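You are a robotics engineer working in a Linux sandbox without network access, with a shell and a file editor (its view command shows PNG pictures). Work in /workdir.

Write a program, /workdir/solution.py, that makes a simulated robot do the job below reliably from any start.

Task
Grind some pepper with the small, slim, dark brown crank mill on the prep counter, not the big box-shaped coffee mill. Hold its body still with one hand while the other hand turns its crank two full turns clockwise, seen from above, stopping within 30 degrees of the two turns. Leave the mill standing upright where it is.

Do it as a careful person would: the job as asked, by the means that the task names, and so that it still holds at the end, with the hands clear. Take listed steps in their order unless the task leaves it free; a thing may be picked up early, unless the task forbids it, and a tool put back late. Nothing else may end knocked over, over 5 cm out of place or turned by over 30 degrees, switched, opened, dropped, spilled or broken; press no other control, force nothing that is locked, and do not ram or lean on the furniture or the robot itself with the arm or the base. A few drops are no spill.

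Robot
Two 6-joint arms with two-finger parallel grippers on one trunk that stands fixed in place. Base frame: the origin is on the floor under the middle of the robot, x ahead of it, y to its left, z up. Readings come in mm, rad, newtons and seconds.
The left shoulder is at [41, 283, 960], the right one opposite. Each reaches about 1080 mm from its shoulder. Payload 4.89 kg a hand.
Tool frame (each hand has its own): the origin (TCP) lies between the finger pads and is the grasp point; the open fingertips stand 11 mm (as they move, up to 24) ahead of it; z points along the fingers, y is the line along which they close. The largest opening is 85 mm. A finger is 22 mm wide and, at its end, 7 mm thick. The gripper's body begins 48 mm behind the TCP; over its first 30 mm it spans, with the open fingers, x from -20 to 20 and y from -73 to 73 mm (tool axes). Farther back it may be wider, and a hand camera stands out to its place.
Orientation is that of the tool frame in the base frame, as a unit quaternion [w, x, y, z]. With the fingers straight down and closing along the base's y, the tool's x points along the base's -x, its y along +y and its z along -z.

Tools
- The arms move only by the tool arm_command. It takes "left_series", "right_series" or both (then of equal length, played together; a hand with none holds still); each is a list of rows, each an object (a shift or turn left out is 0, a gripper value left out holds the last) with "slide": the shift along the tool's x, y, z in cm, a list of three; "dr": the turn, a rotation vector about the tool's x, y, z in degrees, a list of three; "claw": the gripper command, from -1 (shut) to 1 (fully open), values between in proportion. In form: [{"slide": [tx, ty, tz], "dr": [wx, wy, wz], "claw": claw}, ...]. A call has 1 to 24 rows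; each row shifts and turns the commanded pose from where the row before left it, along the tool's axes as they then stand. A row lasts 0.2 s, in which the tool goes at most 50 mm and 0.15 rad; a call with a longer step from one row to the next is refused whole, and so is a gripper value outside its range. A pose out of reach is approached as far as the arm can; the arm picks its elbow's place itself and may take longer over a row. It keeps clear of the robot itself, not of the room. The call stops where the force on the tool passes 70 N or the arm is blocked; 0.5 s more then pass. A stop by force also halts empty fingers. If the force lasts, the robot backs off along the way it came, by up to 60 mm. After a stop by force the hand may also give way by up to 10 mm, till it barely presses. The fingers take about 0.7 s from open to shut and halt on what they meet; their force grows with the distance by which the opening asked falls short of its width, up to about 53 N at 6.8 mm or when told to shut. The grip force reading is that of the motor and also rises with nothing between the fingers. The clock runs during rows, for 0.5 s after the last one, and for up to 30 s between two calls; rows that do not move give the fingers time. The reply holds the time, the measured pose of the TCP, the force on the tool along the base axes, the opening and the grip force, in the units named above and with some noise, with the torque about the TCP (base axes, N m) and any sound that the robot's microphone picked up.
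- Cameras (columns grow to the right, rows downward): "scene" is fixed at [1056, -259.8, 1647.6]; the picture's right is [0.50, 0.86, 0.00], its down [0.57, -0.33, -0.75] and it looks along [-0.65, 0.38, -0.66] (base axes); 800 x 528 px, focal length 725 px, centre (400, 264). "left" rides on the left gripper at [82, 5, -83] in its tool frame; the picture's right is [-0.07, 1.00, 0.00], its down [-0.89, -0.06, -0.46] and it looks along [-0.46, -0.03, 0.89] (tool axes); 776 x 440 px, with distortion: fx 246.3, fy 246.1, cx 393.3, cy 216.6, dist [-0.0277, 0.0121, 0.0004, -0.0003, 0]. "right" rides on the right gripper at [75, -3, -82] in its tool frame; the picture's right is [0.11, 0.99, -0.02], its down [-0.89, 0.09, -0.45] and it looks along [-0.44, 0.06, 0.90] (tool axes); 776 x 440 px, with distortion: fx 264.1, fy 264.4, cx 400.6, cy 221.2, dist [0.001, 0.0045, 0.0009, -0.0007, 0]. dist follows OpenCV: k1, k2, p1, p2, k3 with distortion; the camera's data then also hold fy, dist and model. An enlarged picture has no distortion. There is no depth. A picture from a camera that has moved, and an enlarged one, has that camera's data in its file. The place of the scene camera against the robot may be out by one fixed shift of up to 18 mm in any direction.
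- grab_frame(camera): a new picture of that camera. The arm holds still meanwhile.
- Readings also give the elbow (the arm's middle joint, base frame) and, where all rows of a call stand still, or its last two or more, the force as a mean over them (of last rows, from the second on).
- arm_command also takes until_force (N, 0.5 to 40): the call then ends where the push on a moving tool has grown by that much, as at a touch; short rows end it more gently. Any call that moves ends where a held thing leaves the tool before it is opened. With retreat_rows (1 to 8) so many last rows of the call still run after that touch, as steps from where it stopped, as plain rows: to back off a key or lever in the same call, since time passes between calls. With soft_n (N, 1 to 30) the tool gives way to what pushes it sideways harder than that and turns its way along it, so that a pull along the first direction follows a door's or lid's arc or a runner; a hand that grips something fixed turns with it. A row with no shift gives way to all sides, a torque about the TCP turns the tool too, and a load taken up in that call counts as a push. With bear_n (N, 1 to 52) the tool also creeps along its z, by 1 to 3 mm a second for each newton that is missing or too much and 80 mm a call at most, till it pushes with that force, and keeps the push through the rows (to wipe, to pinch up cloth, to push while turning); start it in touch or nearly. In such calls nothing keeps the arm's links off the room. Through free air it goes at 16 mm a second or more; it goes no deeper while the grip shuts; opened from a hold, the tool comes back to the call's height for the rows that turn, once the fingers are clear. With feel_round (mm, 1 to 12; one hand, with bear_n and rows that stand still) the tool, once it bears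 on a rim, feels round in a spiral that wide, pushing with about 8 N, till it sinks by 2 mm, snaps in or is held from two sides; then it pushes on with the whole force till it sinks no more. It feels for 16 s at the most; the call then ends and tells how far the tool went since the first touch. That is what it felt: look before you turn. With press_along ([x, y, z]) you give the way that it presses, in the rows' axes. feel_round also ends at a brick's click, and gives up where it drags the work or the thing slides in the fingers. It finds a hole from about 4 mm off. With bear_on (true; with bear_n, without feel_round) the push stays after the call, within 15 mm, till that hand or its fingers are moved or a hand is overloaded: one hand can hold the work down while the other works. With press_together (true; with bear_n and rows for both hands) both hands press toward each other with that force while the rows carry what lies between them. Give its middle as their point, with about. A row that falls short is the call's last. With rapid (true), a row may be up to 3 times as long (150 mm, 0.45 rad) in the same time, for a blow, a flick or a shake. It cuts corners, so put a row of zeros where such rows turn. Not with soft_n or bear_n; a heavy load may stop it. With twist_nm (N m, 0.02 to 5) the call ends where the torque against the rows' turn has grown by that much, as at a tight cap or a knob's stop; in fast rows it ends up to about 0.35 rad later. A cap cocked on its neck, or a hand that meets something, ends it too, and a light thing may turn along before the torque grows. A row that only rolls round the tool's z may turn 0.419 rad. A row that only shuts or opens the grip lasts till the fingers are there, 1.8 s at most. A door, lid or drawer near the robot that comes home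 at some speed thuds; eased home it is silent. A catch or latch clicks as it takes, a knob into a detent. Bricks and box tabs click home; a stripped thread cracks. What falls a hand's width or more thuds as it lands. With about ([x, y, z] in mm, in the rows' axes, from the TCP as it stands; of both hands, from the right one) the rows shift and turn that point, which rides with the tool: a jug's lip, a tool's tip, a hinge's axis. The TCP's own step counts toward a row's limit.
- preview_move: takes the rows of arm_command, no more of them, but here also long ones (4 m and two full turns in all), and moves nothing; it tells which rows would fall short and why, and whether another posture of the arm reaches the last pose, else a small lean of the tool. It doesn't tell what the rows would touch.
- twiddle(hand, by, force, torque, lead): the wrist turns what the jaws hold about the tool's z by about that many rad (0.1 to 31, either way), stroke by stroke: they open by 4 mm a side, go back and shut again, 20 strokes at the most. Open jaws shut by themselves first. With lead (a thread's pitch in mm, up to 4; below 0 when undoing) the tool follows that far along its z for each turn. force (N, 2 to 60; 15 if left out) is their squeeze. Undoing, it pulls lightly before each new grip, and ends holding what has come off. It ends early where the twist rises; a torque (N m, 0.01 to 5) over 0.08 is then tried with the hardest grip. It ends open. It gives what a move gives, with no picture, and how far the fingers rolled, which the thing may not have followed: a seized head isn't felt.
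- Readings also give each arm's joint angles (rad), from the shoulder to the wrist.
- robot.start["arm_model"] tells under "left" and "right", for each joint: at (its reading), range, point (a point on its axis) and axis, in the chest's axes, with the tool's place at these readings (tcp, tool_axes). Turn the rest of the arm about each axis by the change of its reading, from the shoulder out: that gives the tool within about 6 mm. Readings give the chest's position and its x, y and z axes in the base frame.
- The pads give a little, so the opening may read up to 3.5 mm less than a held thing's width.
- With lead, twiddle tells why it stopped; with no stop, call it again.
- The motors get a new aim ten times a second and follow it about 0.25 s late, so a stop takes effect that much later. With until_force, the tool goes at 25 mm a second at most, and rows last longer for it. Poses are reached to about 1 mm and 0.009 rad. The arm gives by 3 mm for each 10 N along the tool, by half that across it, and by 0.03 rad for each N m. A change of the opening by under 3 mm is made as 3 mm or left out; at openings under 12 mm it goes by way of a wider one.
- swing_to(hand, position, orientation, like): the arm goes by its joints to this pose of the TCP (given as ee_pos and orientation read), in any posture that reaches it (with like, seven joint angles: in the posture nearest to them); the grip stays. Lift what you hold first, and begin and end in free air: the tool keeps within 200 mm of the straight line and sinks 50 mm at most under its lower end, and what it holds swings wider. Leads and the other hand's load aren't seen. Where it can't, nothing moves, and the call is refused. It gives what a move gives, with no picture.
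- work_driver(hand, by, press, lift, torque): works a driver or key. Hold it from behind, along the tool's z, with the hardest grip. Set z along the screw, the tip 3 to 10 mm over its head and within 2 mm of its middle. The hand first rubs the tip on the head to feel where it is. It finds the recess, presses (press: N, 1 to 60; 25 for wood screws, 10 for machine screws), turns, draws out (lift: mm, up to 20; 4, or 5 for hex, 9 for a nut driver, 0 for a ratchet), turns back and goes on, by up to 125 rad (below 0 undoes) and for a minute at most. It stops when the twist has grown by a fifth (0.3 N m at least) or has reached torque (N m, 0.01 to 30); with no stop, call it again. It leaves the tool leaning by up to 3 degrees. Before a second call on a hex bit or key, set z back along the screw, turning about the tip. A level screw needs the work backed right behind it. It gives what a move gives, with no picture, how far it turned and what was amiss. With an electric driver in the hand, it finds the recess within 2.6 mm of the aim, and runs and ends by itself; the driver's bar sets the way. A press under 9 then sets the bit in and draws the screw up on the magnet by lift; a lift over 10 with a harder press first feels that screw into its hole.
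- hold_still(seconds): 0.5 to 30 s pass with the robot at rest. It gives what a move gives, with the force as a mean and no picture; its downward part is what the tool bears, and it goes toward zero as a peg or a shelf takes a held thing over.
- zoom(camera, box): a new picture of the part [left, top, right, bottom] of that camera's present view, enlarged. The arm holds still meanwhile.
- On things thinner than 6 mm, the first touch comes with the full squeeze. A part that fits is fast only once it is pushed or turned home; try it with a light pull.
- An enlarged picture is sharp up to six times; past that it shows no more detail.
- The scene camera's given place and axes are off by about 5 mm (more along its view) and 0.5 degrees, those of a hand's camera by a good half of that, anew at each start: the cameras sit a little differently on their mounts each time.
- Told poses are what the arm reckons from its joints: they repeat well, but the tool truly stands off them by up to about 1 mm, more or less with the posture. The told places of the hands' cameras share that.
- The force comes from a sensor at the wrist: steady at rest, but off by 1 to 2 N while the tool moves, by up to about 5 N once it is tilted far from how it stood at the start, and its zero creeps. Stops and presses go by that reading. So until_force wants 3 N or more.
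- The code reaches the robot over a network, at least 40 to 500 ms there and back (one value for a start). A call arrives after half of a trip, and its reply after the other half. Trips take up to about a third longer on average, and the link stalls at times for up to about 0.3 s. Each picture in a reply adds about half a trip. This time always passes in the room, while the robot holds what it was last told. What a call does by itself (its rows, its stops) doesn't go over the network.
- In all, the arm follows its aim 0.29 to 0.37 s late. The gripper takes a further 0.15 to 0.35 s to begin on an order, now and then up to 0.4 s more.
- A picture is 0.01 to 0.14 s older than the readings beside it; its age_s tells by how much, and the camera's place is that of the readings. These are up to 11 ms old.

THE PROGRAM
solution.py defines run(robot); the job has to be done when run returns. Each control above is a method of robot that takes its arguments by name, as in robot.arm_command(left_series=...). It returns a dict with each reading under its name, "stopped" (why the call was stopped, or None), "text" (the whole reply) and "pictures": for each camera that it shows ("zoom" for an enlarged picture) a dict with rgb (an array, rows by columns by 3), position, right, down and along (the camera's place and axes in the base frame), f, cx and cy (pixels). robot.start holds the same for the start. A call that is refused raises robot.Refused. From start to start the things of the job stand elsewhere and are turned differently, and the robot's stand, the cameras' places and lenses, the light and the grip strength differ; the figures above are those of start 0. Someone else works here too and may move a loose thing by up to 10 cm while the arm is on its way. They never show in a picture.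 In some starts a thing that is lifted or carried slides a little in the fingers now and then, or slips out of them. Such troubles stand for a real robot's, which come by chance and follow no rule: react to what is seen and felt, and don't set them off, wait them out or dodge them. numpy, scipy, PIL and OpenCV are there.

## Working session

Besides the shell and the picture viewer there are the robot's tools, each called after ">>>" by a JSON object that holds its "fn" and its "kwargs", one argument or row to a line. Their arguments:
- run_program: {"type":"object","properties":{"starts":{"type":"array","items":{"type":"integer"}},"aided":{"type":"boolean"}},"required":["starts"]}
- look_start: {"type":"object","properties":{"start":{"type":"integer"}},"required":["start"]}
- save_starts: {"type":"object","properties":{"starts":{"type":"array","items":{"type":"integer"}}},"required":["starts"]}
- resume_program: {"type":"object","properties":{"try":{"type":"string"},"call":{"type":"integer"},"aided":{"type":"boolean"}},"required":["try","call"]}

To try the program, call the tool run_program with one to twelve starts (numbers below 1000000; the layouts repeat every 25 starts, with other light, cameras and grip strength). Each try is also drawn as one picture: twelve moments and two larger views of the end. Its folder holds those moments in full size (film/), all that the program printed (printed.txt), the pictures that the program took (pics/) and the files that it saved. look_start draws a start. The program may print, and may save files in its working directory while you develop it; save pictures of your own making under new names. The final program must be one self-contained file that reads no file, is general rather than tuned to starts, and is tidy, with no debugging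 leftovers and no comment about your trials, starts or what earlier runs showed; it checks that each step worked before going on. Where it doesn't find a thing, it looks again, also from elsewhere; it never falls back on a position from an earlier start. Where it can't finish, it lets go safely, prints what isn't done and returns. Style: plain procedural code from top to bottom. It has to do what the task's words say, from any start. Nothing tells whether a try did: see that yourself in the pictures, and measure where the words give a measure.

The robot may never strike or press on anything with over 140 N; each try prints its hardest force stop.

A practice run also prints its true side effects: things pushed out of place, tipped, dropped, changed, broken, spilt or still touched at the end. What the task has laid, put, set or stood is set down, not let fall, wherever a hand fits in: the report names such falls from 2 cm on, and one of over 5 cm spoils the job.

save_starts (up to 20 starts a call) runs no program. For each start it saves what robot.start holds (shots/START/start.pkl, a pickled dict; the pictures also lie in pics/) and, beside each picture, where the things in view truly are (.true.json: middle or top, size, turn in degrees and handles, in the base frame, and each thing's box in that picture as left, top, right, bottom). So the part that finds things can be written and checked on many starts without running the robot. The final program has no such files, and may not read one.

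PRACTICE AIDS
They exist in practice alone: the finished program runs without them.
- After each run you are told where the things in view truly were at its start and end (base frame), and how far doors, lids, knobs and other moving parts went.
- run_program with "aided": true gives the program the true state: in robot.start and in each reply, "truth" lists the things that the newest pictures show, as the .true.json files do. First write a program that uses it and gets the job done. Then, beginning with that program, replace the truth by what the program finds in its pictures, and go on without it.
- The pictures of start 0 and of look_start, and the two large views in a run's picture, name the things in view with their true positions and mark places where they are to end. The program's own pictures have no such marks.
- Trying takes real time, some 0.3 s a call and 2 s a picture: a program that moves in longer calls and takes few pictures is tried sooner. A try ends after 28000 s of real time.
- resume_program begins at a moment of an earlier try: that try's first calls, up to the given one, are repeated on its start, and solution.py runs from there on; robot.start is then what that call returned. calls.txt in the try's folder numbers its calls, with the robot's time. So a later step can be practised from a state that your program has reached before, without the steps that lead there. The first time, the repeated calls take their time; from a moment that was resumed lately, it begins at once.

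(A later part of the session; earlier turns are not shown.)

>>> {"fn": "run_program", "kwargs": {
  "starts": [37,38,39,40,41,42,43,44,45,46,47,48]
}}

```text
start 37: the program ran to its end; ended at 194 s after 115 calls; force stops 0; side effects: none; picture: runs/013_start37/film.png
truly, at the start (base frame, mm): crank pepper mill middle [502.0, 235.0, 892.0], turned -161.0 degrees; crank pepper mill crank middle [484.0, 229.0, 957.0], turned to -0.0 degrees (shut 0.0, open 360.0); spice jar cap middle [497.0, 480.0, 934.0], turned -50.0 degrees; spice jar middle [497.0, 480.0, 890.0], turned -50.0 degrees; spice jar cap middle [638.0, 490.0, 934.0], turned -103.0 degrees; rice jar lid middle [557.0, 382.0, 939.0], turned -118.0 degrees; bowl middle [570.0, 573.0, 866.0], turned -83.0 degrees; kitchen timer second button middle [558.0, -72.0, 860.0], slid to -0.0 (shut 0.0, open 3.0); kitchen timer start button middle [545.0, -94.0, 860.0], slid to -0.0 (shut 0.0, open 3.0); kitchen timer minute button middle [572.0, -51.0, 860.0], slid to -0.0 (shut 0.0, open 3.0); spice jar middle [638.0, 490.0, 890.0], turned -103.0 degrees; kitchen timer middle [571.0, -80.0, 849.0], turned -122.0 degrees; rice jar middle [557.0, 382.0, 892.0], turned -118.0 degrees; dough ball middle [564.0, 707.0, 861.0], turned -83.0 degrees; side plate middle [561.0, 728.0, 851.0], turned -83.0 degrees; dough ball middle [559.0, 749.0, 861.0], turned -83.0 degrees
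truly, at the end (base frame, mm): crank pepper mill middle [503.0, 235.0, 892.0], turned -161.0 degrees; crank pepper mill crank middle [485.0, 228.0, 957.0], turned to 718.5 degrees (shut 0.0, open 360.0); lentil jar lid middle [602.0, 292.0, 939.0], turned -83.0 degrees; crank pepper mill drawer middle [501.0, 240.0, 852.0], slid to 0.0 (shut 0.0, open 38.0); rice jar lid middle [557.0, 382.0, 939.0], turned -118.0 degrees; banana piece middle [597.0, 148.0, 852.0], turned -70.0 degrees; banana piece middle [597.0, 191.0, 852.0], turned -90.0 degrees; lentil jar middle [602.0, 292.0, 892.0], turned -83.0 degrees; berry tray middle [618.0, 170.0, 851.0], turned -90.0 degrees; mango piece middle [639.0, 148.0, 853.0], turned -30.0 degrees; mango piece middle [639.0, 191.0, 853.0], turned -50.0 degrees; rice jar middle [557.0, 382.0, 892.0], turned -118.0 degrees; kitchen timer minute button middle [572.0, -51.0, 860.0], slid to -0.0 (shut 0.0, open 3.0); spice jar cap middle [497.0, 480.0, 934.0], turned -50.0 degrees; kitchen timer second button middle [558.0, -72.0, 860.0], slid to -0.0 (shut 0.0, open 3.0); kitchen timer start button middle [545.0, -94.0, 860.0], slid to -0.0 (shut 0.0, open 3.0)
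truly, parts that move: crank pepper mill crank turns from 0 (shut) to 360 (open) degrees: -0 at the start, -0 to 718.5 on the way, 718.5 at the end; kitchen timer second button slides from 0 (shut) to 3 (open) mm: -0 at the start, -0 to -0 on the way, -0 at the end; kitchen timer start button slides from 0 (shut) to 3 (open) mm: -0 at the start, -0 to -0 on the way, -0 at the end; kitchen timer minute button slides from 0 (shut) to 3 (open) mm: -0 at the start, -0 to -0 on the way, -0 at the end; crank pepper mill drawer slides from 0 (shut) to 38 (open) mm: 0 at the start, 0 to 0 on the way, 0 at the end; probe thermometer button slides from 0 (shut) to 3 (open) mm: -0 at the start, -0 to -0 on the way, -0 at the end; label maker power button slides from 0 (shut) to 3 (open) mm: -0 at the start, -0 to -0 on the way, -0 at the end; label maker print button slides from 0 (shut) to 3 (open) mm: -0 at the start, -0 to -0 on the way, -0 at the end
Done: the crank went 719 of 720 degrees clockwise.

start 38: the program ran to its end; ended at 224 s after 117 calls; force stops 0; side effects: none; picture: runs/013_start38/film.png
truly, at the start (base frame, mm): crank pepper mill middle [466.0, -145.0, 884.0], turned -29.0 degrees; crank pepper mill crank middle [483.0, -154.0, 947.0], turned to -0.0 degrees (shut 0.0, open 360.0); lentil jar lid middle [743.0, 105.0, 930.0], turned -87.0 degrees; rice jar lid middle [676.0, 221.0, 930.0], turned -89.0 degrees; banana piece middle [631.0, -22.0, 844.0], turned -61.0 degrees; mango piece middle [669.0, -1.0, 845.0], turned -21.0 degrees; lentil jar middle [743.0, 105.0, 884.0], turned -87.0 degrees; rice jar middle [676.0, 221.0, 884.0], turned -89.0 degrees; spice jar cap middle [617.0, 302.0, 919.0], turned -71.0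 degrees; berry tray middle [662.0, -32.0, 844.0], turned -61.0 degrees; banana piece middle [654.0, -63.0, 844.0], turned -41.0 degrees; mango piece middle [692.0, -42.0, 845.0], turned -1.0 degrees; spice jar middle [617.0, 302.0, 878.0], turned -71.0 degrees; spice jar cap middle [752.0, 276.0, 919.0], turned -84.0 degrees; crank pepper mill drawer middle [464.0, -150.0, 844.0], slid to 0.0 (shut 0.0, open 37.0); spice jar middle [752.0, 276.0, 878.0], turned -84.0 degrees
truly, at the end (base frame, mm): crank pepper mill middle [466.0, -144.0, 884.0], turned -29.0 degrees; crank pepper mill crank middle [483.0, -153.0, 947.0], turned to 719.1 degrees (shut 0.0, open 360.0); crank pepper mill drawer middle [464.0, -149.0, 844.0], slid to 0.0 (shut 0.0, open 37.0); kitchen timer minute button middle [591.0, -238.0, 852.0], slid to -0.0 (shut 0.0, open 3.0); kitchen timer second button middle [582.0, -262.0, 852.0], slid to -0.0 (shut 0.0, open 3.0); kitchen timer start button middle [573.0, -285.0, 852.0], slid to -0.0 (shut 0.0, open 3.0); kitchen timer middle [596.0, -267.0, 841.0], turned -112.0 degrees; banana piece middle [631.0, -22.0, 844.0], turned -61.0 degrees; banana piece middle [654.0, -63.0, 844.0], turned -41.0 degrees; berry tray middle [662.0, -32.0, 844.0], turned -61.0 degrees; mango piece middle [669.0, -1.0, 845.0], turned -21.0 degrees; mango piece middle [692.0, -42.0, 845.0], turned -1.0 degrees; spice jar cap middle [617.0, 302.0, 919.0], turned -71.0 degrees
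truly, parts that move: crank pepper mill crank turns from 0 (shut) to 360 (open) degrees: -0 at the start, -0 to 719.1 on the way, 719.1 at the end; crank pepper mill drawer slides from 0 (shut) to 37 (open) mm: 0 at the start, 0 to 0 on the way, 0 at the end; kitchen timer minute button slides from 0 (shut) to 3 (open) mm: -0 at the start, -0 to -0 on the way, -0 at the end; kitchen timer second button slides from 0 (shut) to 3 (open) mm: -0 at the start, -0 to -0 on the way, -0 at the end; kitchen timer start button slides from 0 (shut) to 3 (open) mm: -0 at the start, -0 to -0 on the way, -0 at the end; probe thermometer button slides from 0 (shut) to 3 (open) mm: -0 at the start, -0 to -0 on the way, -0 at the end
Done: the crank went 719 of 720 degrees clockwise.

start 39: the program ran to its end; ended at 218 s after 116 calls; force stops 0; side effects: none; picture: runs/013_start39/film.png
truly, at the start (base frame, mm): crank pepper mill middle [424.0, 87.0, 921.0], turned -31.0 degrees; crank pepper mill crank middle [441.0, 77.0, 987.0], turned to -0.0 degrees (shut 0.0, open 360.0); rice jar lid middle [606.0, 356.0, 969.0], turned -66.0 degrees; spice jar cap middle [614.0, 451.0, 958.0], turned -104.0 degrees; lentil jar lid middle [677.0, 259.0, 969.0], turned -86.0 degrees; rice jar middle [606.0, 356.0, 921.0], turned -66.0 degrees; spice jar middle [614.0, 451.0, 915.0], turned -104.0 degrees; lentil jar middle [677.0, 259.0, 921.0], turned -86.0 degrees; spice jar cap middle [758.0, 469.0, 958.0], turned -80.0 degrees; kitchen timer start button middle [621.0, -106.0, 888.0], slid to -0.0 (shut 0.0, open 3.0); kitchen timer second button middle [624.0, -80.0, 888.0], slid to -0.0 (shut 0.0, open 3.0); spice jar middle [758.0, 469.0, 915.0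], turned -80.0 degrees; kitchen timer minute button middle [627.0, -55.0, 888.0], slid to -0.0 (shut 0.0, open 3.0); kitchen timer middle [639.0, -82.0, 877.0], turned -96.0 degrees; bowl middle [658.0, 553.0, 893.0], turned -102.0 degrees; mango piece middle [642.0, 162.0, 881.0], turned 11.0 degrees
truly, at the end (base frame, mm): crank pepper mill middle [425.0, 88.0, 921.0], turned -31.0 degrees; crank pepper mill crank middle [442.0, 78.0, 987.0], turned to 719.3 degrees (shut 0.0, open 360.0); crank pepper mill drawer middle [422.0, 83.0, 880.0], slid to 0.0 (shut 0.0, open 38.0); kitchen timer minute button middle [627.0, -55.0, 888.0], slid to -0.0 (shut 0.0, open 3.0); kitchen timer second button middle [624.0, -80.0, 888.0], slid to -0.0 (shut 0.0, open 3.0); kitchen timer start button middle [621.0, -106.0, 888.0], slid to -0.0 (shut 0.0, open 3.0); banana piece middle [622.0, 126.0, 880.0], turned -29.0 degrees; kitchen timer middle [639.0, -82.0, 877.0], turned -96.0 degrees; banana piece middle [663.0, 104.0, 880.0], turned -9.0 degrees; mango piece middle [642.0, 162.0, 881.0], turned 11.0 degrees; berry tray middle [652.0, 133.0, 879.0], turned -29.0 degrees; rice jar lid middle [606.0, 356.0, 969.0], turned -66.0 degrees; mango piece middle [682.0, 140.0, 881.0], turned 31.0 degrees; lentil jar lid middle [677.0, 259.0, 969.0], turned -86.0 degrees; spice jar cap middle [614.0, 451.0, 958.0], turned -104.0 degrees
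truly, parts that move: crank pepper mill crank turns from 0 (shut) to 360 (open) degrees: -0 at the start, -0 to 719.3 on the way, 719.3 at the end; kitchen timer start button slides from 0 (shut) to 3 (open) mm: -0 at the start, -0 to -0 on the way, -0 at the end; kitchen timer second button slides from 0 (shut) to 3 (open) mm: -0 at the start, -0 to -0 on the way, -0 at the end; kitchen timer minute button slides from 0 (shut) to 3 (open) mm: -0 at the start, -0 to -0 on the way, -0 at the end; crank pepper mill drawer slides from 0 (shut) to 38 (open) mm: 0 at the start, 0 to 0 on the way, 0 at the end; probe thermometer button slides from 0 (shut) to 3 (open) mm: -0 at the start, -0 to -0 on the way, -0 at the end
Done: the crank went 720 of 720 degrees clockwise.

start 40: the program ran to its end; ended at 225 s after 119 calls; force stops 0; side effects: none; picture: runs/013_start40/film.png
truly, at the start (base frame, mm): crank pepper mill middle [581.0, 162.0, 899.0], turned -20.0 degrees; crank pepper mill crank middle [599.0, 156.0, 965.0], turned to -0.0 degrees (shut 0.0, open 360.0); kitchen timer minute button middle [622.0, -167.0, 867.0], slid to -0.0 (shut 0.0, open 3.0); kitchen timer second button middle [625.0, -192.0, 867.0], slid to -0.0 (shut 0.0, open 3.0); kitchen timer start button middle [628.0, -218.0, 867.0], slid to -0.0 (shut 0.0, open 3.0); kitchen timer middle [640.0, -191.0, 856.0], turned -84.0 degrees; spoon middle [703.0, -109.0, 851.0], turned -50.0 degrees; spice jar cap middle [662.0, 353.0, 938.0], turned -50.0 degrees; banana piece middle [642.0, 19.0, 859.0], turned -83.0 degrees; mango piece middle [682.0, 10.0, 861.0], turned -43.0 degrees; berry tray middle [667.0, 37.0, 858.0], turned -103.0 degrees; banana piece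 middle [652.0, 64.0, 859.0], turned -103.0 degrees; mango piece middle [692.0, 55.0, 861.0], turned -63.0 degrees; spice jar middle [662.0, 353.0, 895.0], turned -50.0 degrees; sponge middle [857.0, -182.0, 862.0]; lentil jar lid middle [715.0, 173.0, 947.0], turned -93.0 degrees
truly, at the end (base frame, mm): crank pepper mill middle [581.0, 162.0, 899.0], turned -20.0 degrees; crank pepper mill crank middle [599.0, 156.0, 965.0], turned to 719.0 degrees (shut 0.0, open 360.0); spice jar cap middle [662.0, 353.0, 938.0], turned -50.0 degrees; lentil jar lid middle [715.0, 173.0, 947.0], turned -93.0 degrees; crank pepper mill drawer middle [579.0, 157.0, 859.0], slid to 0.0 (shut 0.0, open 38.0); spice jar middle [662.0, 353.0, 895.0], turned -50.0 degrees; lentil jar middle [715.0, 173.0, 899.0], turned -93.0 degrees; rice jar lid middle [781.0, 248.0, 947.0], turned -60.0 degrees; banana piece middle [652.0, 64.0, 859.0], turned -103.0 degrees; banana piece middle [642.0, 19.0, 859.0], turned -83.0 degrees; mango piece middle [692.0, 55.0, 861.0], turned -63.0 degrees; rice jar middle [781.0, 248.0, 899.0], turned -60.0 degrees; berry tray middle [667.0, 37.0, 858.0], turned -103.0 degrees; mango piece middle [682.0, 10.0, 861.0], turned -43.0 degrees; spice jar cap middle [816.0, 352.0, 938.0], turned -89.0 degrees; spice jar middle [816.0, 352.0, 895.0], turned -89.0 degrees
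truly, parts that move: crank pepper mill crank turns from 0 (shut) to 360 (open) degrees: -0 at the start, -0 to 719 on the way, 719 at the end; kitchen timer minute button slides from 0 (shut) to 3 (open) mm: -0 at the start, -0 to -0 on the way, -0 at the end; kitchen timer second button slides from 0 (shut) to 3 (open) mm: -0 at the start, -0 to -0 on the way, -0 at the end; kitchen timer start button slides from 0 (shut) to 3 (open) mm: -0 at the start, -0 to -0 on the way, -0 at the end; crank pepper mill drawer slides from 0 (shut) to 38 (open) mm: 0 at the start, 0 to 0 on the way, 0 at the end; probe thermometer button slides from 0 (shut) to 3 (open) mm: -0 at the start, -0 to -0 on the way, -0 at the end
Done: the crank went 719 of 720 degrees clockwise.

start 41: the program ran to its end; ended at 214 s after 117 calls; force stops 0; side effects: none; picture: runs/013_start41/film.png
truly, at the start (base frame, mm): crank pepper mill middle [573.0, -138.0, 884.0], turned -95.0 degrees; crank pepper mill crank middle [571.0, -157.0, 948.0], turned to -0.0 degrees (shut 0.0, open 360.0); kitchen timer start button middle [644.0, -264.0, 852.0], slid to -0.0 (shut 0.0, open 3.0); kitchen timer second button middle [643.0, -239.0, 852.0], slid to -0.0 (shut 0.0, open 3.0); kitchen timer middle [657.0, -238.0, 841.0], turned -87.0 degrees; kitchen timer minute button middle [641.0, -214.0, 852.0], slid to -0.0 (shut 0.0, open 3.0); spoon middle [752.0, -199.0, 836.0], turned -76.0 degrees; crank pepper mill drawer middle [567.0, -138.0, 844.0], slid to 0.0 (shut 0.0, open 37.0); lentil jar lid middle [711.0, 123.0, 930.0], turned -73.0 degrees
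truly, at the end (base frame, mm): crank pepper mill middle [572.0, -138.0, 884.0], turned -95.0 degrees; crank pepper mill crank middle [571.0, -157.0, 948.0], turned to 719.9 degrees (shut 0.0, open 360.0); crank pepper mill drawer middle [567.0, -138.0, 844.0], slid to 0.0 (shut 0.0, open 37.0); lentil jar lid middle [711.0, 123.0, 930.0], turned -73.0 degrees; kitchen timer minute button middle [641.0, -214.0, 852.0], slid to -0.0 (shut 0.0, open 3.0); banana piece middle [715.0, -18.0, 845.0], turned -71.0 degrees; kitchen timer second button middle [643.0, -239.0, 852.0], slid to -0.0 (shut 0.0, open 3.0); banana piece middle [716.0, 28.0, 845.0], turned -91.0 degrees; berry tray middle [735.0, 5.0, 844.0], turned -91.0 degrees; kitchen timer middle [657.0, -238.0, 841.0], turned -87.0 degrees; lentil jar middle [711.0, 123.0, 884.0], turned -73.0 degrees; kitchen timer start button middle [644.0, -264.0, 852.0], slid to -0.0 (shut 0.0, open 3.0); mango piece middle [755.0, -19.0, 846.0], turned -31.0 degrees; mango piece middle [756.0, 27.0, 846.0], turned -51.0 degrees; rice jar lid middle [721.0, 220.0, 930.0], turned -91.0 degrees; spoon middle [752.0, -199.0, 836.0], turned -76.0 degrees
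truly, parts that move: crank pepper mill crank turns from 0 (shut) to 360 (open) degrees: -0 at the start, -0 to 719.9 on the way, 719.9 at the end; kitchen timer start button slides from 0 (shut) to 3 (open) mm: -0 at the start, -0 to -0 on the way, -0 at the end; kitchen timer second button slides from 0 (shut) to 3 (open) mm: -0 at the start, -0 to -0 on the way, -0 at the end; kitchen timer minute button slides from 0 (shut) to 3 (open) mm: -0 at the start, -0 to -0 on the way, -0 at the end; crank pepper mill drawer slides from 0 (shut) to 37 (open) mm: 0 at the start, 0 to 0 on the way, 0 at the end; probe thermometer button slides from 0 (shut) to 3 (open) mm: -0 at the start, -0 to -0 on the way, -0 at the end
Done: the crank went 720 of 720 degrees clockwise.

start 42: the program ran to its end; ended at 216 s after 114 calls; force stops 0; side effects: none; picture: runs/013_start42/film.png
truly, at the start (base frame, mm): crank pepper mill middle [438.0, 139.0, 872.0], turned 142.0 degrees; crank pepper mill crank middle [424.0, 150.0, 936.0], turned to -0.0 degrees (shut 0.0, open 360.0); lentil jar lid middle [672.0, 121.0, 918.0], turned -91.0 degrees; crank pepper mill drawer middle [442.0, 143.0, 833.0], slid to 0.0 (shut 0.0, open 37.0); lentil jar middle [672.0, 121.0, 872.0], turned -91.0 degrees; banana piece middle [667.0, -15.0, 834.0], turned -71.0 degrees; banana piece middle [668.0, 26.0, 834.0], turned -91.0 degrees; rice jar lid middle [673.0, 218.0, 918.0], turned -91.0 degrees; spice jar cap middle [623.0, 292.0, 913.0], turned -88.0 degrees; berry tray middle [689.0, 6.0, 834.0], turned -91.0 degrees; mango piece middle [710.0, -15.0, 834.0], turned -31.0 degrees; mango piece middle [711.0, 26.0, 834.0], turned -51.0 degrees; kitchen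 timer minute button middle [589.0, -219.0, 841.0], slid to -0.0 (shut 0.0, open 3.0); bowl middle [633.0, 404.0, 847.0], turned -131.0 degrees; rice jar middle [673.0, 218.0, 872.0], turned -91.0 degrees; kitchen timer second button middle [591.0, -244.0, 841.0], slid to -0.0 (shut 0.0, open 3.0)
truly, at the end (base frame, mm): crank pepper mill middle [438.0, 139.0, 872.0], turned 141.0 degrees; crank pepper mill crank middle [424.0, 150.0, 936.0], turned to 718.9 degrees (shut 0.0, open 360.0); lentil jar lid middle [672.0, 121.0, 918.0], turned -91.0 degrees; rice jar lid middle [673.0, 218.0, 918.0], turned -91.0 degrees; lentil jar middle [672.0, 121.0, 872.0], turned -91.0 degrees; spice jar cap middle [623.0, 292.0, 913.0], turned -88.0 degrees; banana piece middle [668.0, 26.0, 834.0], turned -91.0 degrees; banana piece middle [667.0, -15.0, 834.0], turned -71.0 degrees; rice jar middle [673.0, 218.0, 872.0], turned -91.0 degrees; spice jar middle [623.0, 292.0, 870.0], turned -88.0 degrees; berry tray middle [689.0, 6.0, 834.0], turned -91.0 degrees; mango piece middle [711.0, 26.0, 834.0], turned -51.0 degrees; mango piece middle [710.0, -15.0, 834.0], turned -31.0 degrees; kitchen timer minute button middle [589.0, -219.0, 841.0], slid to -0.0 (shut 0.0, open 3.0); kitchen timer second button middle [591.0, -244.0, 841.0], slid to -0.0 (shut 0.0, open 3.0)
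truly, parts that move: crank pepper mill crank turns from 0 (shut) to 360 (open) degrees: -0 at the start, -0 to 718.9 on the way, 718.9 at the end; crank pepper mill drawer slides from 0 (shut) to 37 (open) mm: 0 at the start, 0 to 0 on the way, 0 at the end; kitchen timer minute button slides from 0 (shut) to 3 (open) mm: -0 at the start, -0 to -0 on the way, -0 at the end; kitchen timer second button slides from 0 (shut) to 3 (open) mm: -0 at the start, -0 to -0 on the way, -0 at the end; probe thermometer button slides from 0 (shut) to 3 (open) mm: -0 at the start, -0 to -0 on the way, -0 at the end; kitchen timer start button slides from 0 (shut) to 3 (open) mm: -0 at the start, -0 to -0 on the way, -0 at the end
Done: the crank went 719 of 720 degrees clockwise.

start 43: the program ran to its end; ended at 191 s after 116 calls; force stops 0; side effects: none; picture: runs/013_start43/film.png
truly, at the start (base frame, mm): crank pepper mill middle [551.0, 47.0, 907.0], turned 18.0 degrees; crank pepper mill crank middle [569.0, 53.0, 972.0], turned to -0.0 degrees (shut 0.0, open 360.0); spice jar cap middle [616.0, 300.0, 950.0], turned -63.0 degrees; spice jar middle [616.0, 300.0, 906.0], turned -63.0 degrees; kitchen timer minute button middle [618.0, -213.0, 875.0], slid to -0.0 (shut 0.0, open 3.0); rice jar lid middle [688.0, 212.0, 954.0], turned -92.0 degrees; kitchen timer second button middle [609.0, -236.0, 875.0], slid to -0.0 (shut 0.0, open 3.0); kitchen timer start button middle [600.0, -260.0, 875.0], slid to -0.0 (shut 0.0, open 3.0); kitchen timer middle [623.0, -242.0, 864.0], turned -111.0 degrees; lentil jar lid middle [685.0, 113.0, 954.0], turned -92.0 degrees; rice jar middle [688.0, 212.0, 907.0], turned -92.0 degrees; spice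 jar cap middle [761.0, 284.0, 950.0], turned -58.0 degrees; banana piece middle [679.0, -25.0, 868.0], turned -72.0 degrees; crank pepper mill drawer middle [552.0, 41.0, 868.0], slid to 0.0 (shut 0.0, open 38.0); bowl middle [693.0, 395.0, 880.0], turned -92.0 degrees; spoon middle [742.0, -163.0, 860.0], turned -87.0 degrees
truly, at the end (base frame, mm): crank pepper mill middle [550.0, 47.0, 907.0], turned 19.0 degrees; crank pepper mill crank middle [568.0, 53.0, 972.0], turned to 719.4 degrees (shut 0.0, open 360.0); lentil jar lid middle [685.0, 113.0, 954.0], turned -92.0 degrees; crank pepper mill drawer middle [552.0, 41.0, 868.0], slid to 0.0 (shut 0.0, open 38.0); rice jar lid middle [688.0, 212.0, 954.0], turned -92.0 degrees; spice jar cap middle [616.0, 300.0, 950.0], turned -63.0 degrees; lentil jar middle [685.0, 113.0, 907.0], turned -92.0 degrees; rice jar middle [688.0, 212.0, 907.0], turned -92.0 degrees; spice jar middle [616.0, 300.0, 906.0], turned -63.0 degrees; banana piece middle [680.0, 17.0, 868.0], turned -92.0 degrees; banana piece middle [679.0, -25.0, 868.0], turned -72.0 degrees; berry tray middle [700.0, -5.0, 867.0], turned -92.0 degrees; mango piece middle [722.0, 16.0, 868.0], turned -52.0 degrees; spice jar cap middle [761.0, 284.0, 950.0], turned -58.0 degrees; mango piece middle [721.0, -26.0, 868.0], turned -32.0 degrees; spice jar middle [761.0, 284.0, 906.0], turned -58.0 degrees
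truly, parts that move: crank pepper mill crank turns from 0 (shut) to 360 (open) degrees: -0 at the start, -0 to 719.4 on the way, 719.4 at the end; kitchen timer minute button slides from 0 (shut) to 3 (open) mm: -0 at the start, -0 to -0 on the way, -0 at the end; kitchen timer second button slides from 0 (shut) to 3 (open) mm: -0 at the start, -0 to -0 on the way, -0 at the end; kitchen timer start button slides from 0 (shut) to 3 (open) mm: -0 at the start, -0 to -0 on the way, -0 at the end; crank pepper mill drawer slides from 0 (shut) to 38 (open) mm: 0 at the start, 0 to 0 on the way, 0 at the end; probe thermometer button slides from 0 (shut) to 3 (open) mm: -0 at the start, -0 to -0 on the way, -0 at the end
Done: the crank went 720 of 720 degrees clockwise.

start 44: the program ran to its end; ended at 212 s after 117 calls; force stops 0; side effects: none; picture: runs/013_start44/film.png
truly, at the start (base frame, mm): crank pepper mill middle [547.0, 49.0, 1002.0], turned -143.0 degrees; crank pepper mill crank middle [530.0, 36.0, 1074.0], turned to -0.0 degrees (shut 0.0, open 360.0); rice jar lid middle [742.0, -112.0, 1054.0], turned -116.0 degrees; crank pepper mill drawer middle [543.0, 54.0, 957.0], slid to 0.0 (shut 0.0, open 42.0); banana piece middle [684.0, -350.0, 957.0], turned -56.0 degrees; lentil jar lid middle [794.0, -227.0, 1054.0], turned -133.0 degrees; rice jar middle [742.0, -112.0, 1002.0], turned -116.0 degrees; spice jar cap middle [735.0, -14.0, 1042.0], turned -95.0 degrees; mango piece middle [721.0, -324.0, 959.0], turned -16.0 degrees
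truly, at the end (base frame, mm): crank pepper mill middle [547.0, 50.0, 1002.0], turned -143.0 degrees; crank pepper mill crank middle [531.0, 36.0, 1074.0], turned to 717.7 degrees (shut 0.0, open 360.0); crank pepper mill drawer middle [543.0, 54.0, 957.0], slid to 0.0 (shut 0.0, open 42.0); spice jar cap middle [735.0, -14.0, 1042.0], turned -95.0 degrees; spice jar middle [735.0, -14.0, 996.0], turned -95.0 degrees; rice jar lid middle [742.0, -112.0, 1054.0], turned -116.0 degrees; dough ball middle [741.0, 248.0, 966.0], turned -118.0 degrees; rice jar middle [742.0, -112.0, 1002.0], turned -116.0 degrees; bowl middle [802.0, 81.0, 973.0], turned -81.0 degrees; side plate middle [752.0, 268.0, 956.0], turned -118.0 degrees; dough ball middle [763.0, 288.0, 966.0], turned -118.0 degrees
truly, parts that move: crank pepper mill crank turns from 0 (shut) to 360 (open) degrees: -0 at the start, -0 to 717.7 on the way, 717.7 at the end; crank pepper mill drawer slides from 0 (shut) to 42 (open) mm: 0 at the start, 0 to 0 on the way, 0 at the end
Done: the crank went 718 of 720 degrees clockwise.

start 45: the program ran to its end; ended at 213 s after 118 calls; force stops 0; side effects: none; picture: runs/013_start45/film.png
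truly, at the start (base frame, mm): crank pepper mill middle [646.0, -69.0, 1038.0], turned 53.0 degrees; crank pepper mill crank middle [659.0, -51.0, 1112.0], turned to -0.0 degrees (shut 0.0, open 360.0); kitchen timer minute button middle [685.0, -166.0, 1001.0], slid to -0.0 (shut 0.0, open 3.0); kitchen timer second button middle [688.0, -195.0, 1001.0], slid to -0.0 (shut 0.0, open 3.0); crank pepper mill drawer middle [651.0, -73.0, 992.0], slid to 0.0 (shut 0.0, open 43.0); kitchen timer start button middle [692.0, -224.0, 1001.0], slid to -0.0 (shut 0.0, open 3.0); kitchen timer middle [705.0, -193.0, 988.0], turned -83.0 degrees
truly, at the end (base frame, mm): crank pepper mill middle [646.0, -69.0, 1038.0], turned 53.0 degrees; crank pepper mill crank middle [659.0, -51.0, 1112.0], turned to 718.0 degrees (shut 0.0, open 360.0); crank pepper mill drawer middle [651.0, -73.0, 992.0], slid to 0.0 (shut 0.0, open 43.0); lentil jar lid middle [759.0, 177.0, 1092.0], turned -66.0 degrees; kitchen timer minute button middle [685.0, -166.0, 1001.0], slid to -0.0 (shut 0.0, open 3.0); lentil jar middle [759.0, 177.0, 1038.0], turned -66.0 degrees; banana piece middle [796.0, 20.0, 992.0], turned -76.0 degrees; kitchen timer second button middle [688.0, -195.0, 1001.0], slid to -0.0 (shut 0.0, open 3.0); kitchen timer middle [705.0, -193.0, 988.0], turned -83.0 degrees; kitchen timer start button middle [692.0, -224.0, 1001.0], slid to -0.0 (shut 0.0, open 3.0); berry tray middle [822.0, 42.0, 992.0], turned -96.0 degrees; mango piece middle [842.0, 15.0, 994.0], turned -36.0 degrees; mango piece middle [848.0, 64.0, 994.0], turned -56.0 degrees; spoon middle [777.0, -154.0, 983.0], turned -80.0 degrees; rice jar lid middle [845.0, 302.0, 1092.0], turned -90.0 degrees
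truly, parts that move: crank pepper mill crank turns from 0 (shut) to 360 (open) degrees: -0 at the start, -0.7 to 718 on the way, 718 at the end; kitchen timer minute button slides from 0 (shut) to 3 (open) mm: -0 at the start, -0 to -0 on the way, -0 at the end; kitchen timer second button slides from 0 (shut) to 3 (open) mm: -0 at the start, -0 to -0 on the way, -0 at the end; crank pepper mill drawer slides from 0 (shut) to 43 (open) mm: 0 at the start, 0 to 0 on the way, 0 at the end; kitchen timer start button slides from 0 (shut) to 3 (open) mm: -0 at the start, -0 to -0 on the way, -0 at the end; label maker power button slides from 0 (shut) to 3 (open) mm: -0 at the start, -0 to -0 on the way, -0 at the end
Done: the crank went 718 of 720 degrees clockwise.

start 46: the program ran to its end; ended at 189 s after 117 calls; force stops 0; side effects: none; picture: runs/013_start46/film.png
truly, at the start (base frame, mm): crank pepper mill middle [617.0, -16.0, 1030.0], turned 167.0 degrees; crank pepper mill crank middle [596.0, -11.0, 1104.0], turned to -0.0 degrees (shut 0.0, open 360.0); crank pepper mill drawer middle [619.0, -10.0, 985.0], slid to 0.0 (shut 0.0, open 43.0)
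truly, at the end (base frame, mm): crank pepper mill middle [617.0, -16.0, 1030.0], turned 168.0 degrees; crank pepper mill crank middle [596.0, -12.0, 1104.0], turned to 719.2 degrees (shut 0.0, open 360.0); crank pepper mill drawer middle [618.0, -10.0, 985.0], slid to 0.0 (shut 0.0, open 43.0); kitchen timer minute button middle [865.0, -81.0, 994.0], slid to -0.0 (shut 0.0, open 3.0)
truly, parts that move: crank pepper mill crank turns from 0 (shut) to 360 (open) degrees: -0 at the start, -0.8 to 719.2 on the way, 719.2 at the end; crank pepper mill drawer slides from 0 (shut) to 43 (open) mm: 0 at the start, 0 to 0 on the way, 0 at the end; kitchen timer minute button slides from 0 (shut) to 3 (open) mm: -0 at the start, -0 to -0 on the way, -0 at the end; kitchen timer second button slides from 0 (shut) to 3 (open) mm: -0 at the start, -0 to -0 on the way, -0 at the end; kitchen timer start button slides from 0 (shut) to 3 (open) mm: -0 at the start, -0 to -0 on the way, -0 at the end
Done: the crank went 719 of 720 degrees clockwise.

start 47: the program ran to its end; ended at 461 s after 294 calls; force stops 0; side effects: none; picture: runs/013_start47/film.png
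truly, at the start (base frame, mm): crank pepper mill middle [689.0, -66.0, 1003.0], turned 54.0 degrees; crank pepper mill crank middle [702.0, -49.0, 1076.0], turned to -0.0 degrees (shut 0.0, open 360.0)
truly, at the end (base frame, mm): crank pepper mill middle [690.0, -67.0, 1003.0], turned 54.0 degrees; crank pepper mill crank middle [703.0, -50.0, 1076.0], turned to 719.9 degrees (shut 0.0, open 360.0); crank pepper mill drawer middle [695.0, -71.0, 958.0], slid to 0.0 (shut 0.0, open 42.0); kitchen timer minute button middle [797.0, -198.0, 967.0], slid to -0.0 (shut 0.0, open 3.0); kitchen timer second button middle [819.0, -216.0, 967.0], slid to -0.0 (shut 0.0, open 3.0); kitchen timer middle [829.0, -203.0, 954.0], turned -39.0 degrees; banana piece middle [843.0, 61.0, 958.0], turned -82.0 degrees; kitchen timer start button middle [841.0, -235.0, 967.0], slid to -0.0 (shut 0.0, open 3.0); spoon middle [863.0, -106.0, 949.0], turned -32.0 degrees; banana piece middle [854.0, 109.0, 958.0], turned -102.0 degrees; mango piece middle [891.0, 51.0, 960.0], turned -42.0 degrees; berry tray middle [872.0, 80.0, 958.0], turned -102.0 degrees; mango piece middle [901.0, 99.0, 960.0], turned -62.0 degrees
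truly, parts that move: crank pepper mill crank turns from 0 (shut) to 360 (open) degrees: -0 at the start, -0 to 719.9 on the way, 719.9 at the end; crank pepper mill drawer slides from 0 (shut) to 42 (open) mm: 0 at the start, 0 to 0 on the way, 0 at the end; kitchen timer minute button slides from 0 (shut) to 3 (open) mm: -0 at the start, -0 to -0 on the way, -0 at the end; kitchen timer second button slides from 0 (shut) to 3 (open) mm: -0 at the start, -0 to -0 on the way, -0 at the end; kitchen timer start button slides from 0 (shut) to 3 (open) mm: -0 at the start, -0 to -0 on the way, -0 at the end
A step did not work: the mill is not seen where it was measured
A step did not work: the mill is not seen where it was measured
A step did not work: the mill is not seen where it was measured
Done: the crank went 720 of 720 degrees clockwise.

start 48: the program ran to its end; ended at 235 s after 130 calls; force stops 0; side effects: none; picture: runs/013_start48/film.png
truly, at the start (base frame, mm): crank pepper mill middle [742.0, -24.0, 993.0], turned 27.0 degrees; crank pepper mill crank middle [761.0, -14.0, 1065.0], turned to -0.0 degrees (shut 0.0, open 360.0)
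truly, at the end (base frame, mm): crank pepper mill middle [742.0, -23.0, 993.0], turned 27.0 degrees; crank pepper mill crank middle [761.0, -14.0, 1065.0], turned to 720.5 degrees (shut 0.0, open 360.0); spice jar cap middle [857.0, 81.0, 1030.0], turned -75.0 degrees; spice jar middle [857.0, 81.0, 986.0], turned -75.0 degrees; crank pepper mill drawer middle [745.0, -29.0, 949.0], slid to 0.0 (shut 0.0, open 42.0); lentil jar lid middle [899.0, -97.0, 1045.0], turned -133.0 degrees; rice jar lid middle [959.0, 11.0, 1045.0], turned -115.0 degrees; lentil jar middle [899.0, -97.0, 993.0], turned -133.0 degrees; bowl middle [898.0, 183.0, 964.0], turned -76.0 degrees; rice jar middle [959.0, 11.0, 993.0], turned -115.0 degrees; spice jar cap middle [1057.0, 58.0, 1030.0], turned -44.0 degrees; banana piece middle [883.0, -217.0, 949.0], turned -98.0 degrees; spice jar middle [1057.0, 58.0, 986.0], turned -44.0 degrees
truly, parts that move: crank pepper mill crank turns from 0 (shut) to 360 (open) degrees: -0 at the start, -0 to 720.5 on the way, 720.5 at the end; crank pepper mill drawer slides from 0 (shut) to 42 (open) mm: 0 at the start, 0 to 0 on the way, 0 at the end; probe thermometer button slides from 0 (shut) to 3 (open) mm: -0 at the start, -0 to -0 on the way, -0 at the end
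Done: the crank went 721 of 720 degrees clockwise.
```

View /workdir/runs/013_start47/film.png

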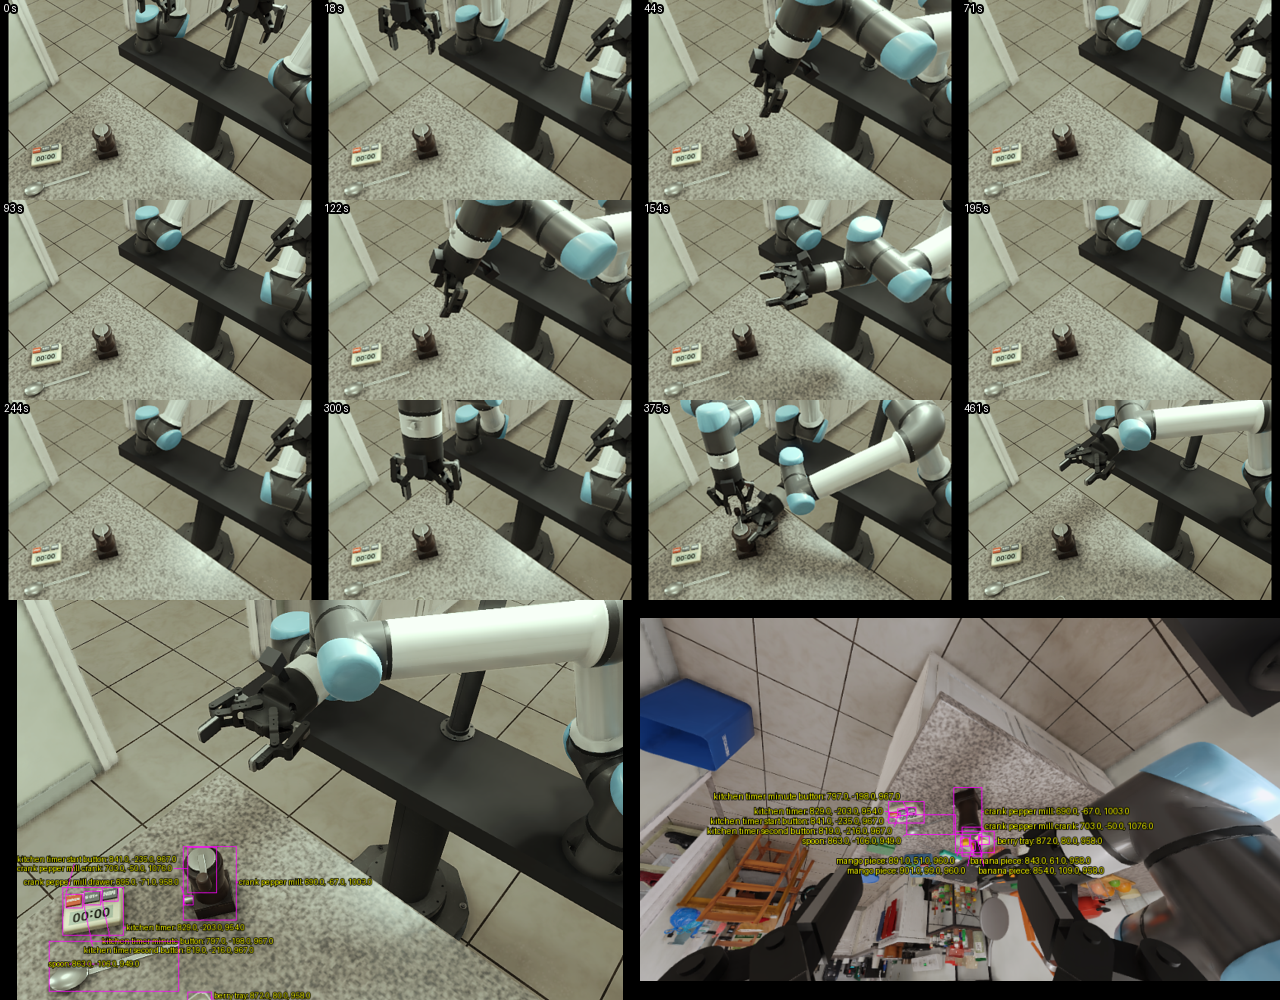

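```bash
cd /workdir && ls runs/013_start47 runs/013_start47/pics | head -250 | tr '\n' ' '; echo; cat dev/rec.py; cat dev/sum.py; cat dev/build.sh
```

```text
runs/013_start47: calls.txt film film.png pics printed.txt solution.py  runs/013_start47/pics: 000_left.json 000_left.png 000_right.json 000_right.png 000_scene.json 000_scene.png 005_left.json 005_left.png 007_left.json 007_left.png 009_right.json 009_right.png 012_right.json 012_right.png 013_scene.json 013_scene.png 017_right.json 017_right.png 019_right.json 019_right.png 022_right.json 022_right.png 024_right.json 024_right.png 027_right.json 027_right.png 029_right.json 029_right.png 033_left.json 033_left.png 035_left.json 035_left.png 038_left.json 038_left.png 040_left.json 040_left.png 042_left.json 042_left.png 045_left.json 045_left.png 049_right.json 049_right.png 051_right.json 051_right.png 053_right.json 053_right.png 056_right.json 056_right.png 058_right.json 058_right.png 060_right.json 060_right.png 066_left.json 066_left.png 074_left.json 074_left.png 076_left.json 076_left.png 079_right.json 079_right.png 081_right.json 081_right.png 082_scene.json 082_scene.png 086_right.json 086_right.png 088_right.json 088_right.png 090_right.json 090_right.png 093_right.json 093_right.png 095_right.json 095_right.png 097_right.json 097_right.png 101_left.json 101_left.png 103_left.json 103_left.png 106_left.json 106_left.png 108_left.json 108_left.png 110_left.json 110_left.png 113_left.json 113_left.png 116_right.json 116_right.png 119_right.json 119_right.png 121_right.json 121_right.png 123_right.json 123_right.png 125_right.json 125_right.png 128_right.json 128_right.png 133_left.json 133_left.png 141_left.json 141_left.png 143_left.json 143_left.png 145_right.json 145_right.png 147_right.json 147_right.png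 148_scene.json 148_scene.png 151_right.json 151_right.png 153_right.json 153_right.png 156_right.json 156_right.png 158_right.json 158_right.png 160_right.json 160_right.png 162_right.json 162_right.png 166_left.json 166_left.png 168_left.json 168_left.png 170_left.json 170_left.png 172_left.json 172_left.png 175_left.json 175_left.png 177_left.json 177_left.png 180_right.json 180_right.png 182_right.json 182_right.png 185_right.json 185_right.png 187_right.json 187_right.png 189_right.json 189_right.png 191_right.json 191_right.png 196_left.json 196_left.png 204_left.json 204_left.png 206_left.json 206_left.png 208_right.json 208_right.png 210_right.json 210_right.png 211_scene.json 211_scene.png 214_right.json 214_right.png 216_right.json 216_right.png 218_right.json 218_right.png 220_right.json 220_right.png 223_right.json 223_right.png 225_right.json 225_right.png 228_left.json 228_left.png 230_left.json 230_left.png 233_left.json 233_left.png 235_left.json 235_left.png 237_left.json 237_left.png 239_left.json 239_left.png 242_right.json 242_right.png 244_right.json 244_right.png 247_right.json 247_right.png 249_right.json 249_right.png 251_right.json 251_right.png 253_right.json 253_right.png 258_left.json 258_left.png 260_left.json 260_left.png 262_left.json 262_left.png 264_left.json 264_left.png 270_right.json 270_right.png 272_right.json 272_right.png 274_right.json 274_right.png 276_right.json 276_right.png 278_right.json 278_right.png 280_right.json 280_right.png 317_right.json 317_right.png 319_right.json 319_right.png 322_right.json 322_right.png 324_right.json 324_right.png 326_right.json 326_right.png 328_right.json 328_right.png 333_left.json 333_left.png 


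# ---- dev recorder
import pickle as _pk
_LOG=[]; _F=[]
def note(*a):
    if not _F: _F.append(open('dbg.txt','w'))
    _F[0].write(' '.join(map(str,a))+'\n'); _F[0].flush()
_mill={}
def take_view(state, camera):
    import sys
    r=state["robot"].grab_frame(camera=camera); old=_mill.get('foot')
    for t in r.get('truth',[]):
        if t['name']=='crank pepper mill': _mill.update(foot=np.array([*t['centre'][:2],t['foot_top_z'][0]]),size=t['size'][2]/110)
        if t['name']=='crank pepper mill crank':
            v=np.array(t['handles'][0])-t['pivot']; _mill['angle']=np.arctan2(v[1],v[0]); _mill['now']=t['now']
    fr=sys._getframe(1)
    while fr.f_code.co_name.startswith('<'): fr=fr.f_back
    tag=fr.f_code.co_name
    if old is not None and np.linalg.norm(old-_mill['foot'])>3: note('MOVED',tag,old,_mill['foot'],state['reading']['clock']); print('MOVED',tag)
    _LOG.append((tag,camera,r['pictures'][camera],dict(_mill),r.get('truth'),None if camera=='scene' else tool_pose(state,camera)))
    return make_view(state,camera,r['pictures'][camera])
_tr=take_reading
def take_reading(state,r):
    import sys
    fr=sys._getframe(1); n=[]
    while fr and len(n)<3: n.append(fr.f_code.co_name); fr=fr.f_back
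    note('/'.join(n[::-1]),r['clock'],r['stopped'],*[(h[0],r[h+'_ee_pos'],r[h+'_contact_force'],r[h+'_grip_width']) for h in SIDE])
    return _tr(state,r)
_run=run
def run(robot):
    np.set_printoptions(linewidth=200,suppress=True,precision=2)
    try: _run(robot)
    finally: _pk.dump(_LOG,open('log.pkl','wb'))
_pc=plan_cranking
def plan_cranking(state,mill,clutter,hand,holds):
    p=_pc(state,mill,clutter,hand,holds)
    if 'hold' in p:
        d=p['hold']['axes'][:,2]
        note('PLAN',hand,round(p['cost']),'lean',np.degrees(p['lean']).round(),'yaw',np.degrees(np.arctan2(d[1],d[0])).round(),'h',round(p['hold']['position'][2]-mill['foot'][2]),'holdcost',round(p['hold']['cost']),np.degrees(p['strokes']).round()[:,1])
    else: note('PLAN none',hand,len(holds))
    return p
_su=support
def support(views,mill,parts):
    v=_su(views,mill,parts)
    if len(parts)>=3: note('FIT',len(views),views[0]['camera'],'%.2f'%v,mill['foot'],'%.3f %.1f'%(mill['size'],np.degrees(wrap(mill['angle']))),*(['ERR',cap_of(mill)-cap_of(_mill),'%.3f %.1f'%(mill['size']-_mill['size'],np.degrees(wrap(mill['angle']-_mill['angle'])))] if _mill else []))
    return v
import sys,glob,re,numpy as np
for d in sorted(glob.glob(sys.argv[1]),key=lambda d:int(d.split('start')[1])):
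    L=open(d+'/dbg.txt').read().splitlines()
    fits=' '.join(l.split()[1]+':'+l.split()[3][1:] for l in L if l.startswith('FIT'))
    P=[l for l in L if l.startswith('PLAN') and 'none' not in l]
    F=[[eval(x) for x in re.findall(r"\('[lr]'.*?\)",l)] for l in L if l.startswith(('work_crank','grind/work_crank'))]
    s=''
    if F:
        H=1 if P[-1].split()[1]=='left' else 0
        f=np.array([x[H][2] for x in F]); p=np.array([x[H][1] for x in F])
        s='dF %.0f dp %.1f w %.1f k %.1f'%(np.linalg.norm(f-f[0],axis=1).max(),np.linalg.norm(p-p[0],axis=1).max(),F[0][H][3],min(x[1-H][3] for x in F))
    print(d[9:],fits,'|',P[-1][5:].split('[')[0] if P else '',len(P[-1].split('[')[1].split()) if P else '','|',s)
#!/bin/bash
cd /workdir
python3 - "$@" <<'P'
import sys
names=['a_head','b_move','c_see','c_map','d_plan','f_job']+sys.argv[1:]
open('solution.py','w').write('\n\n\n'.join(open(f'dev/{n}.py').read().strip('\n') for n in names)+'\n')
P
python3 -c "import solution"
```

```bash
cd /workdir && python3 - <<'E'
from PIL import Image
d='runs/013_start47/pics/'
ims=[Image.open(d+n+'_left.png') for n in ('066','133','196','258')]
W=Image.new('RGB',(1552,880))
for i,im in enumerate(ims): W.paste(im,((i%2)*776,(i//2)*440))
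W.save('/tmp/a.png')
E
cat runs/013_start47/pics/066_left.json; sed -n 60,72p runs/013_start47/calls.txt | cut -c1-250
```

```text
{"position": [595.4, 86.8, 1309.4], "right": [-0.8171, -0.5764, 0.0096], "down": [-0.2115, 0.2842, -0.9351], "along": [0.5362, -0.7662, -0.3543], "f": 338.8, "cx": 380.6, "cy": 225.2, "fy": 339.3, "dist": [-0.0165, -0.0169, 0.0001, -0.0019, 0], "model": "radial", "age_s": 0.052}60 86.0 s swing_to
61 86.2 s grab_frame
62 88.1 s swing_to
63 88.3 s grab_frame
64 90.2 s swing_to
65 90.3 s grab_frame
66 92.2 s swing_to
67 92.4 s grab_frame
68 92.7 s grab_frame
69 95.9 s arm_command
70 97.8 s swing_to
71 98.0 s grab_frame
72 99.9 s swing_to
```

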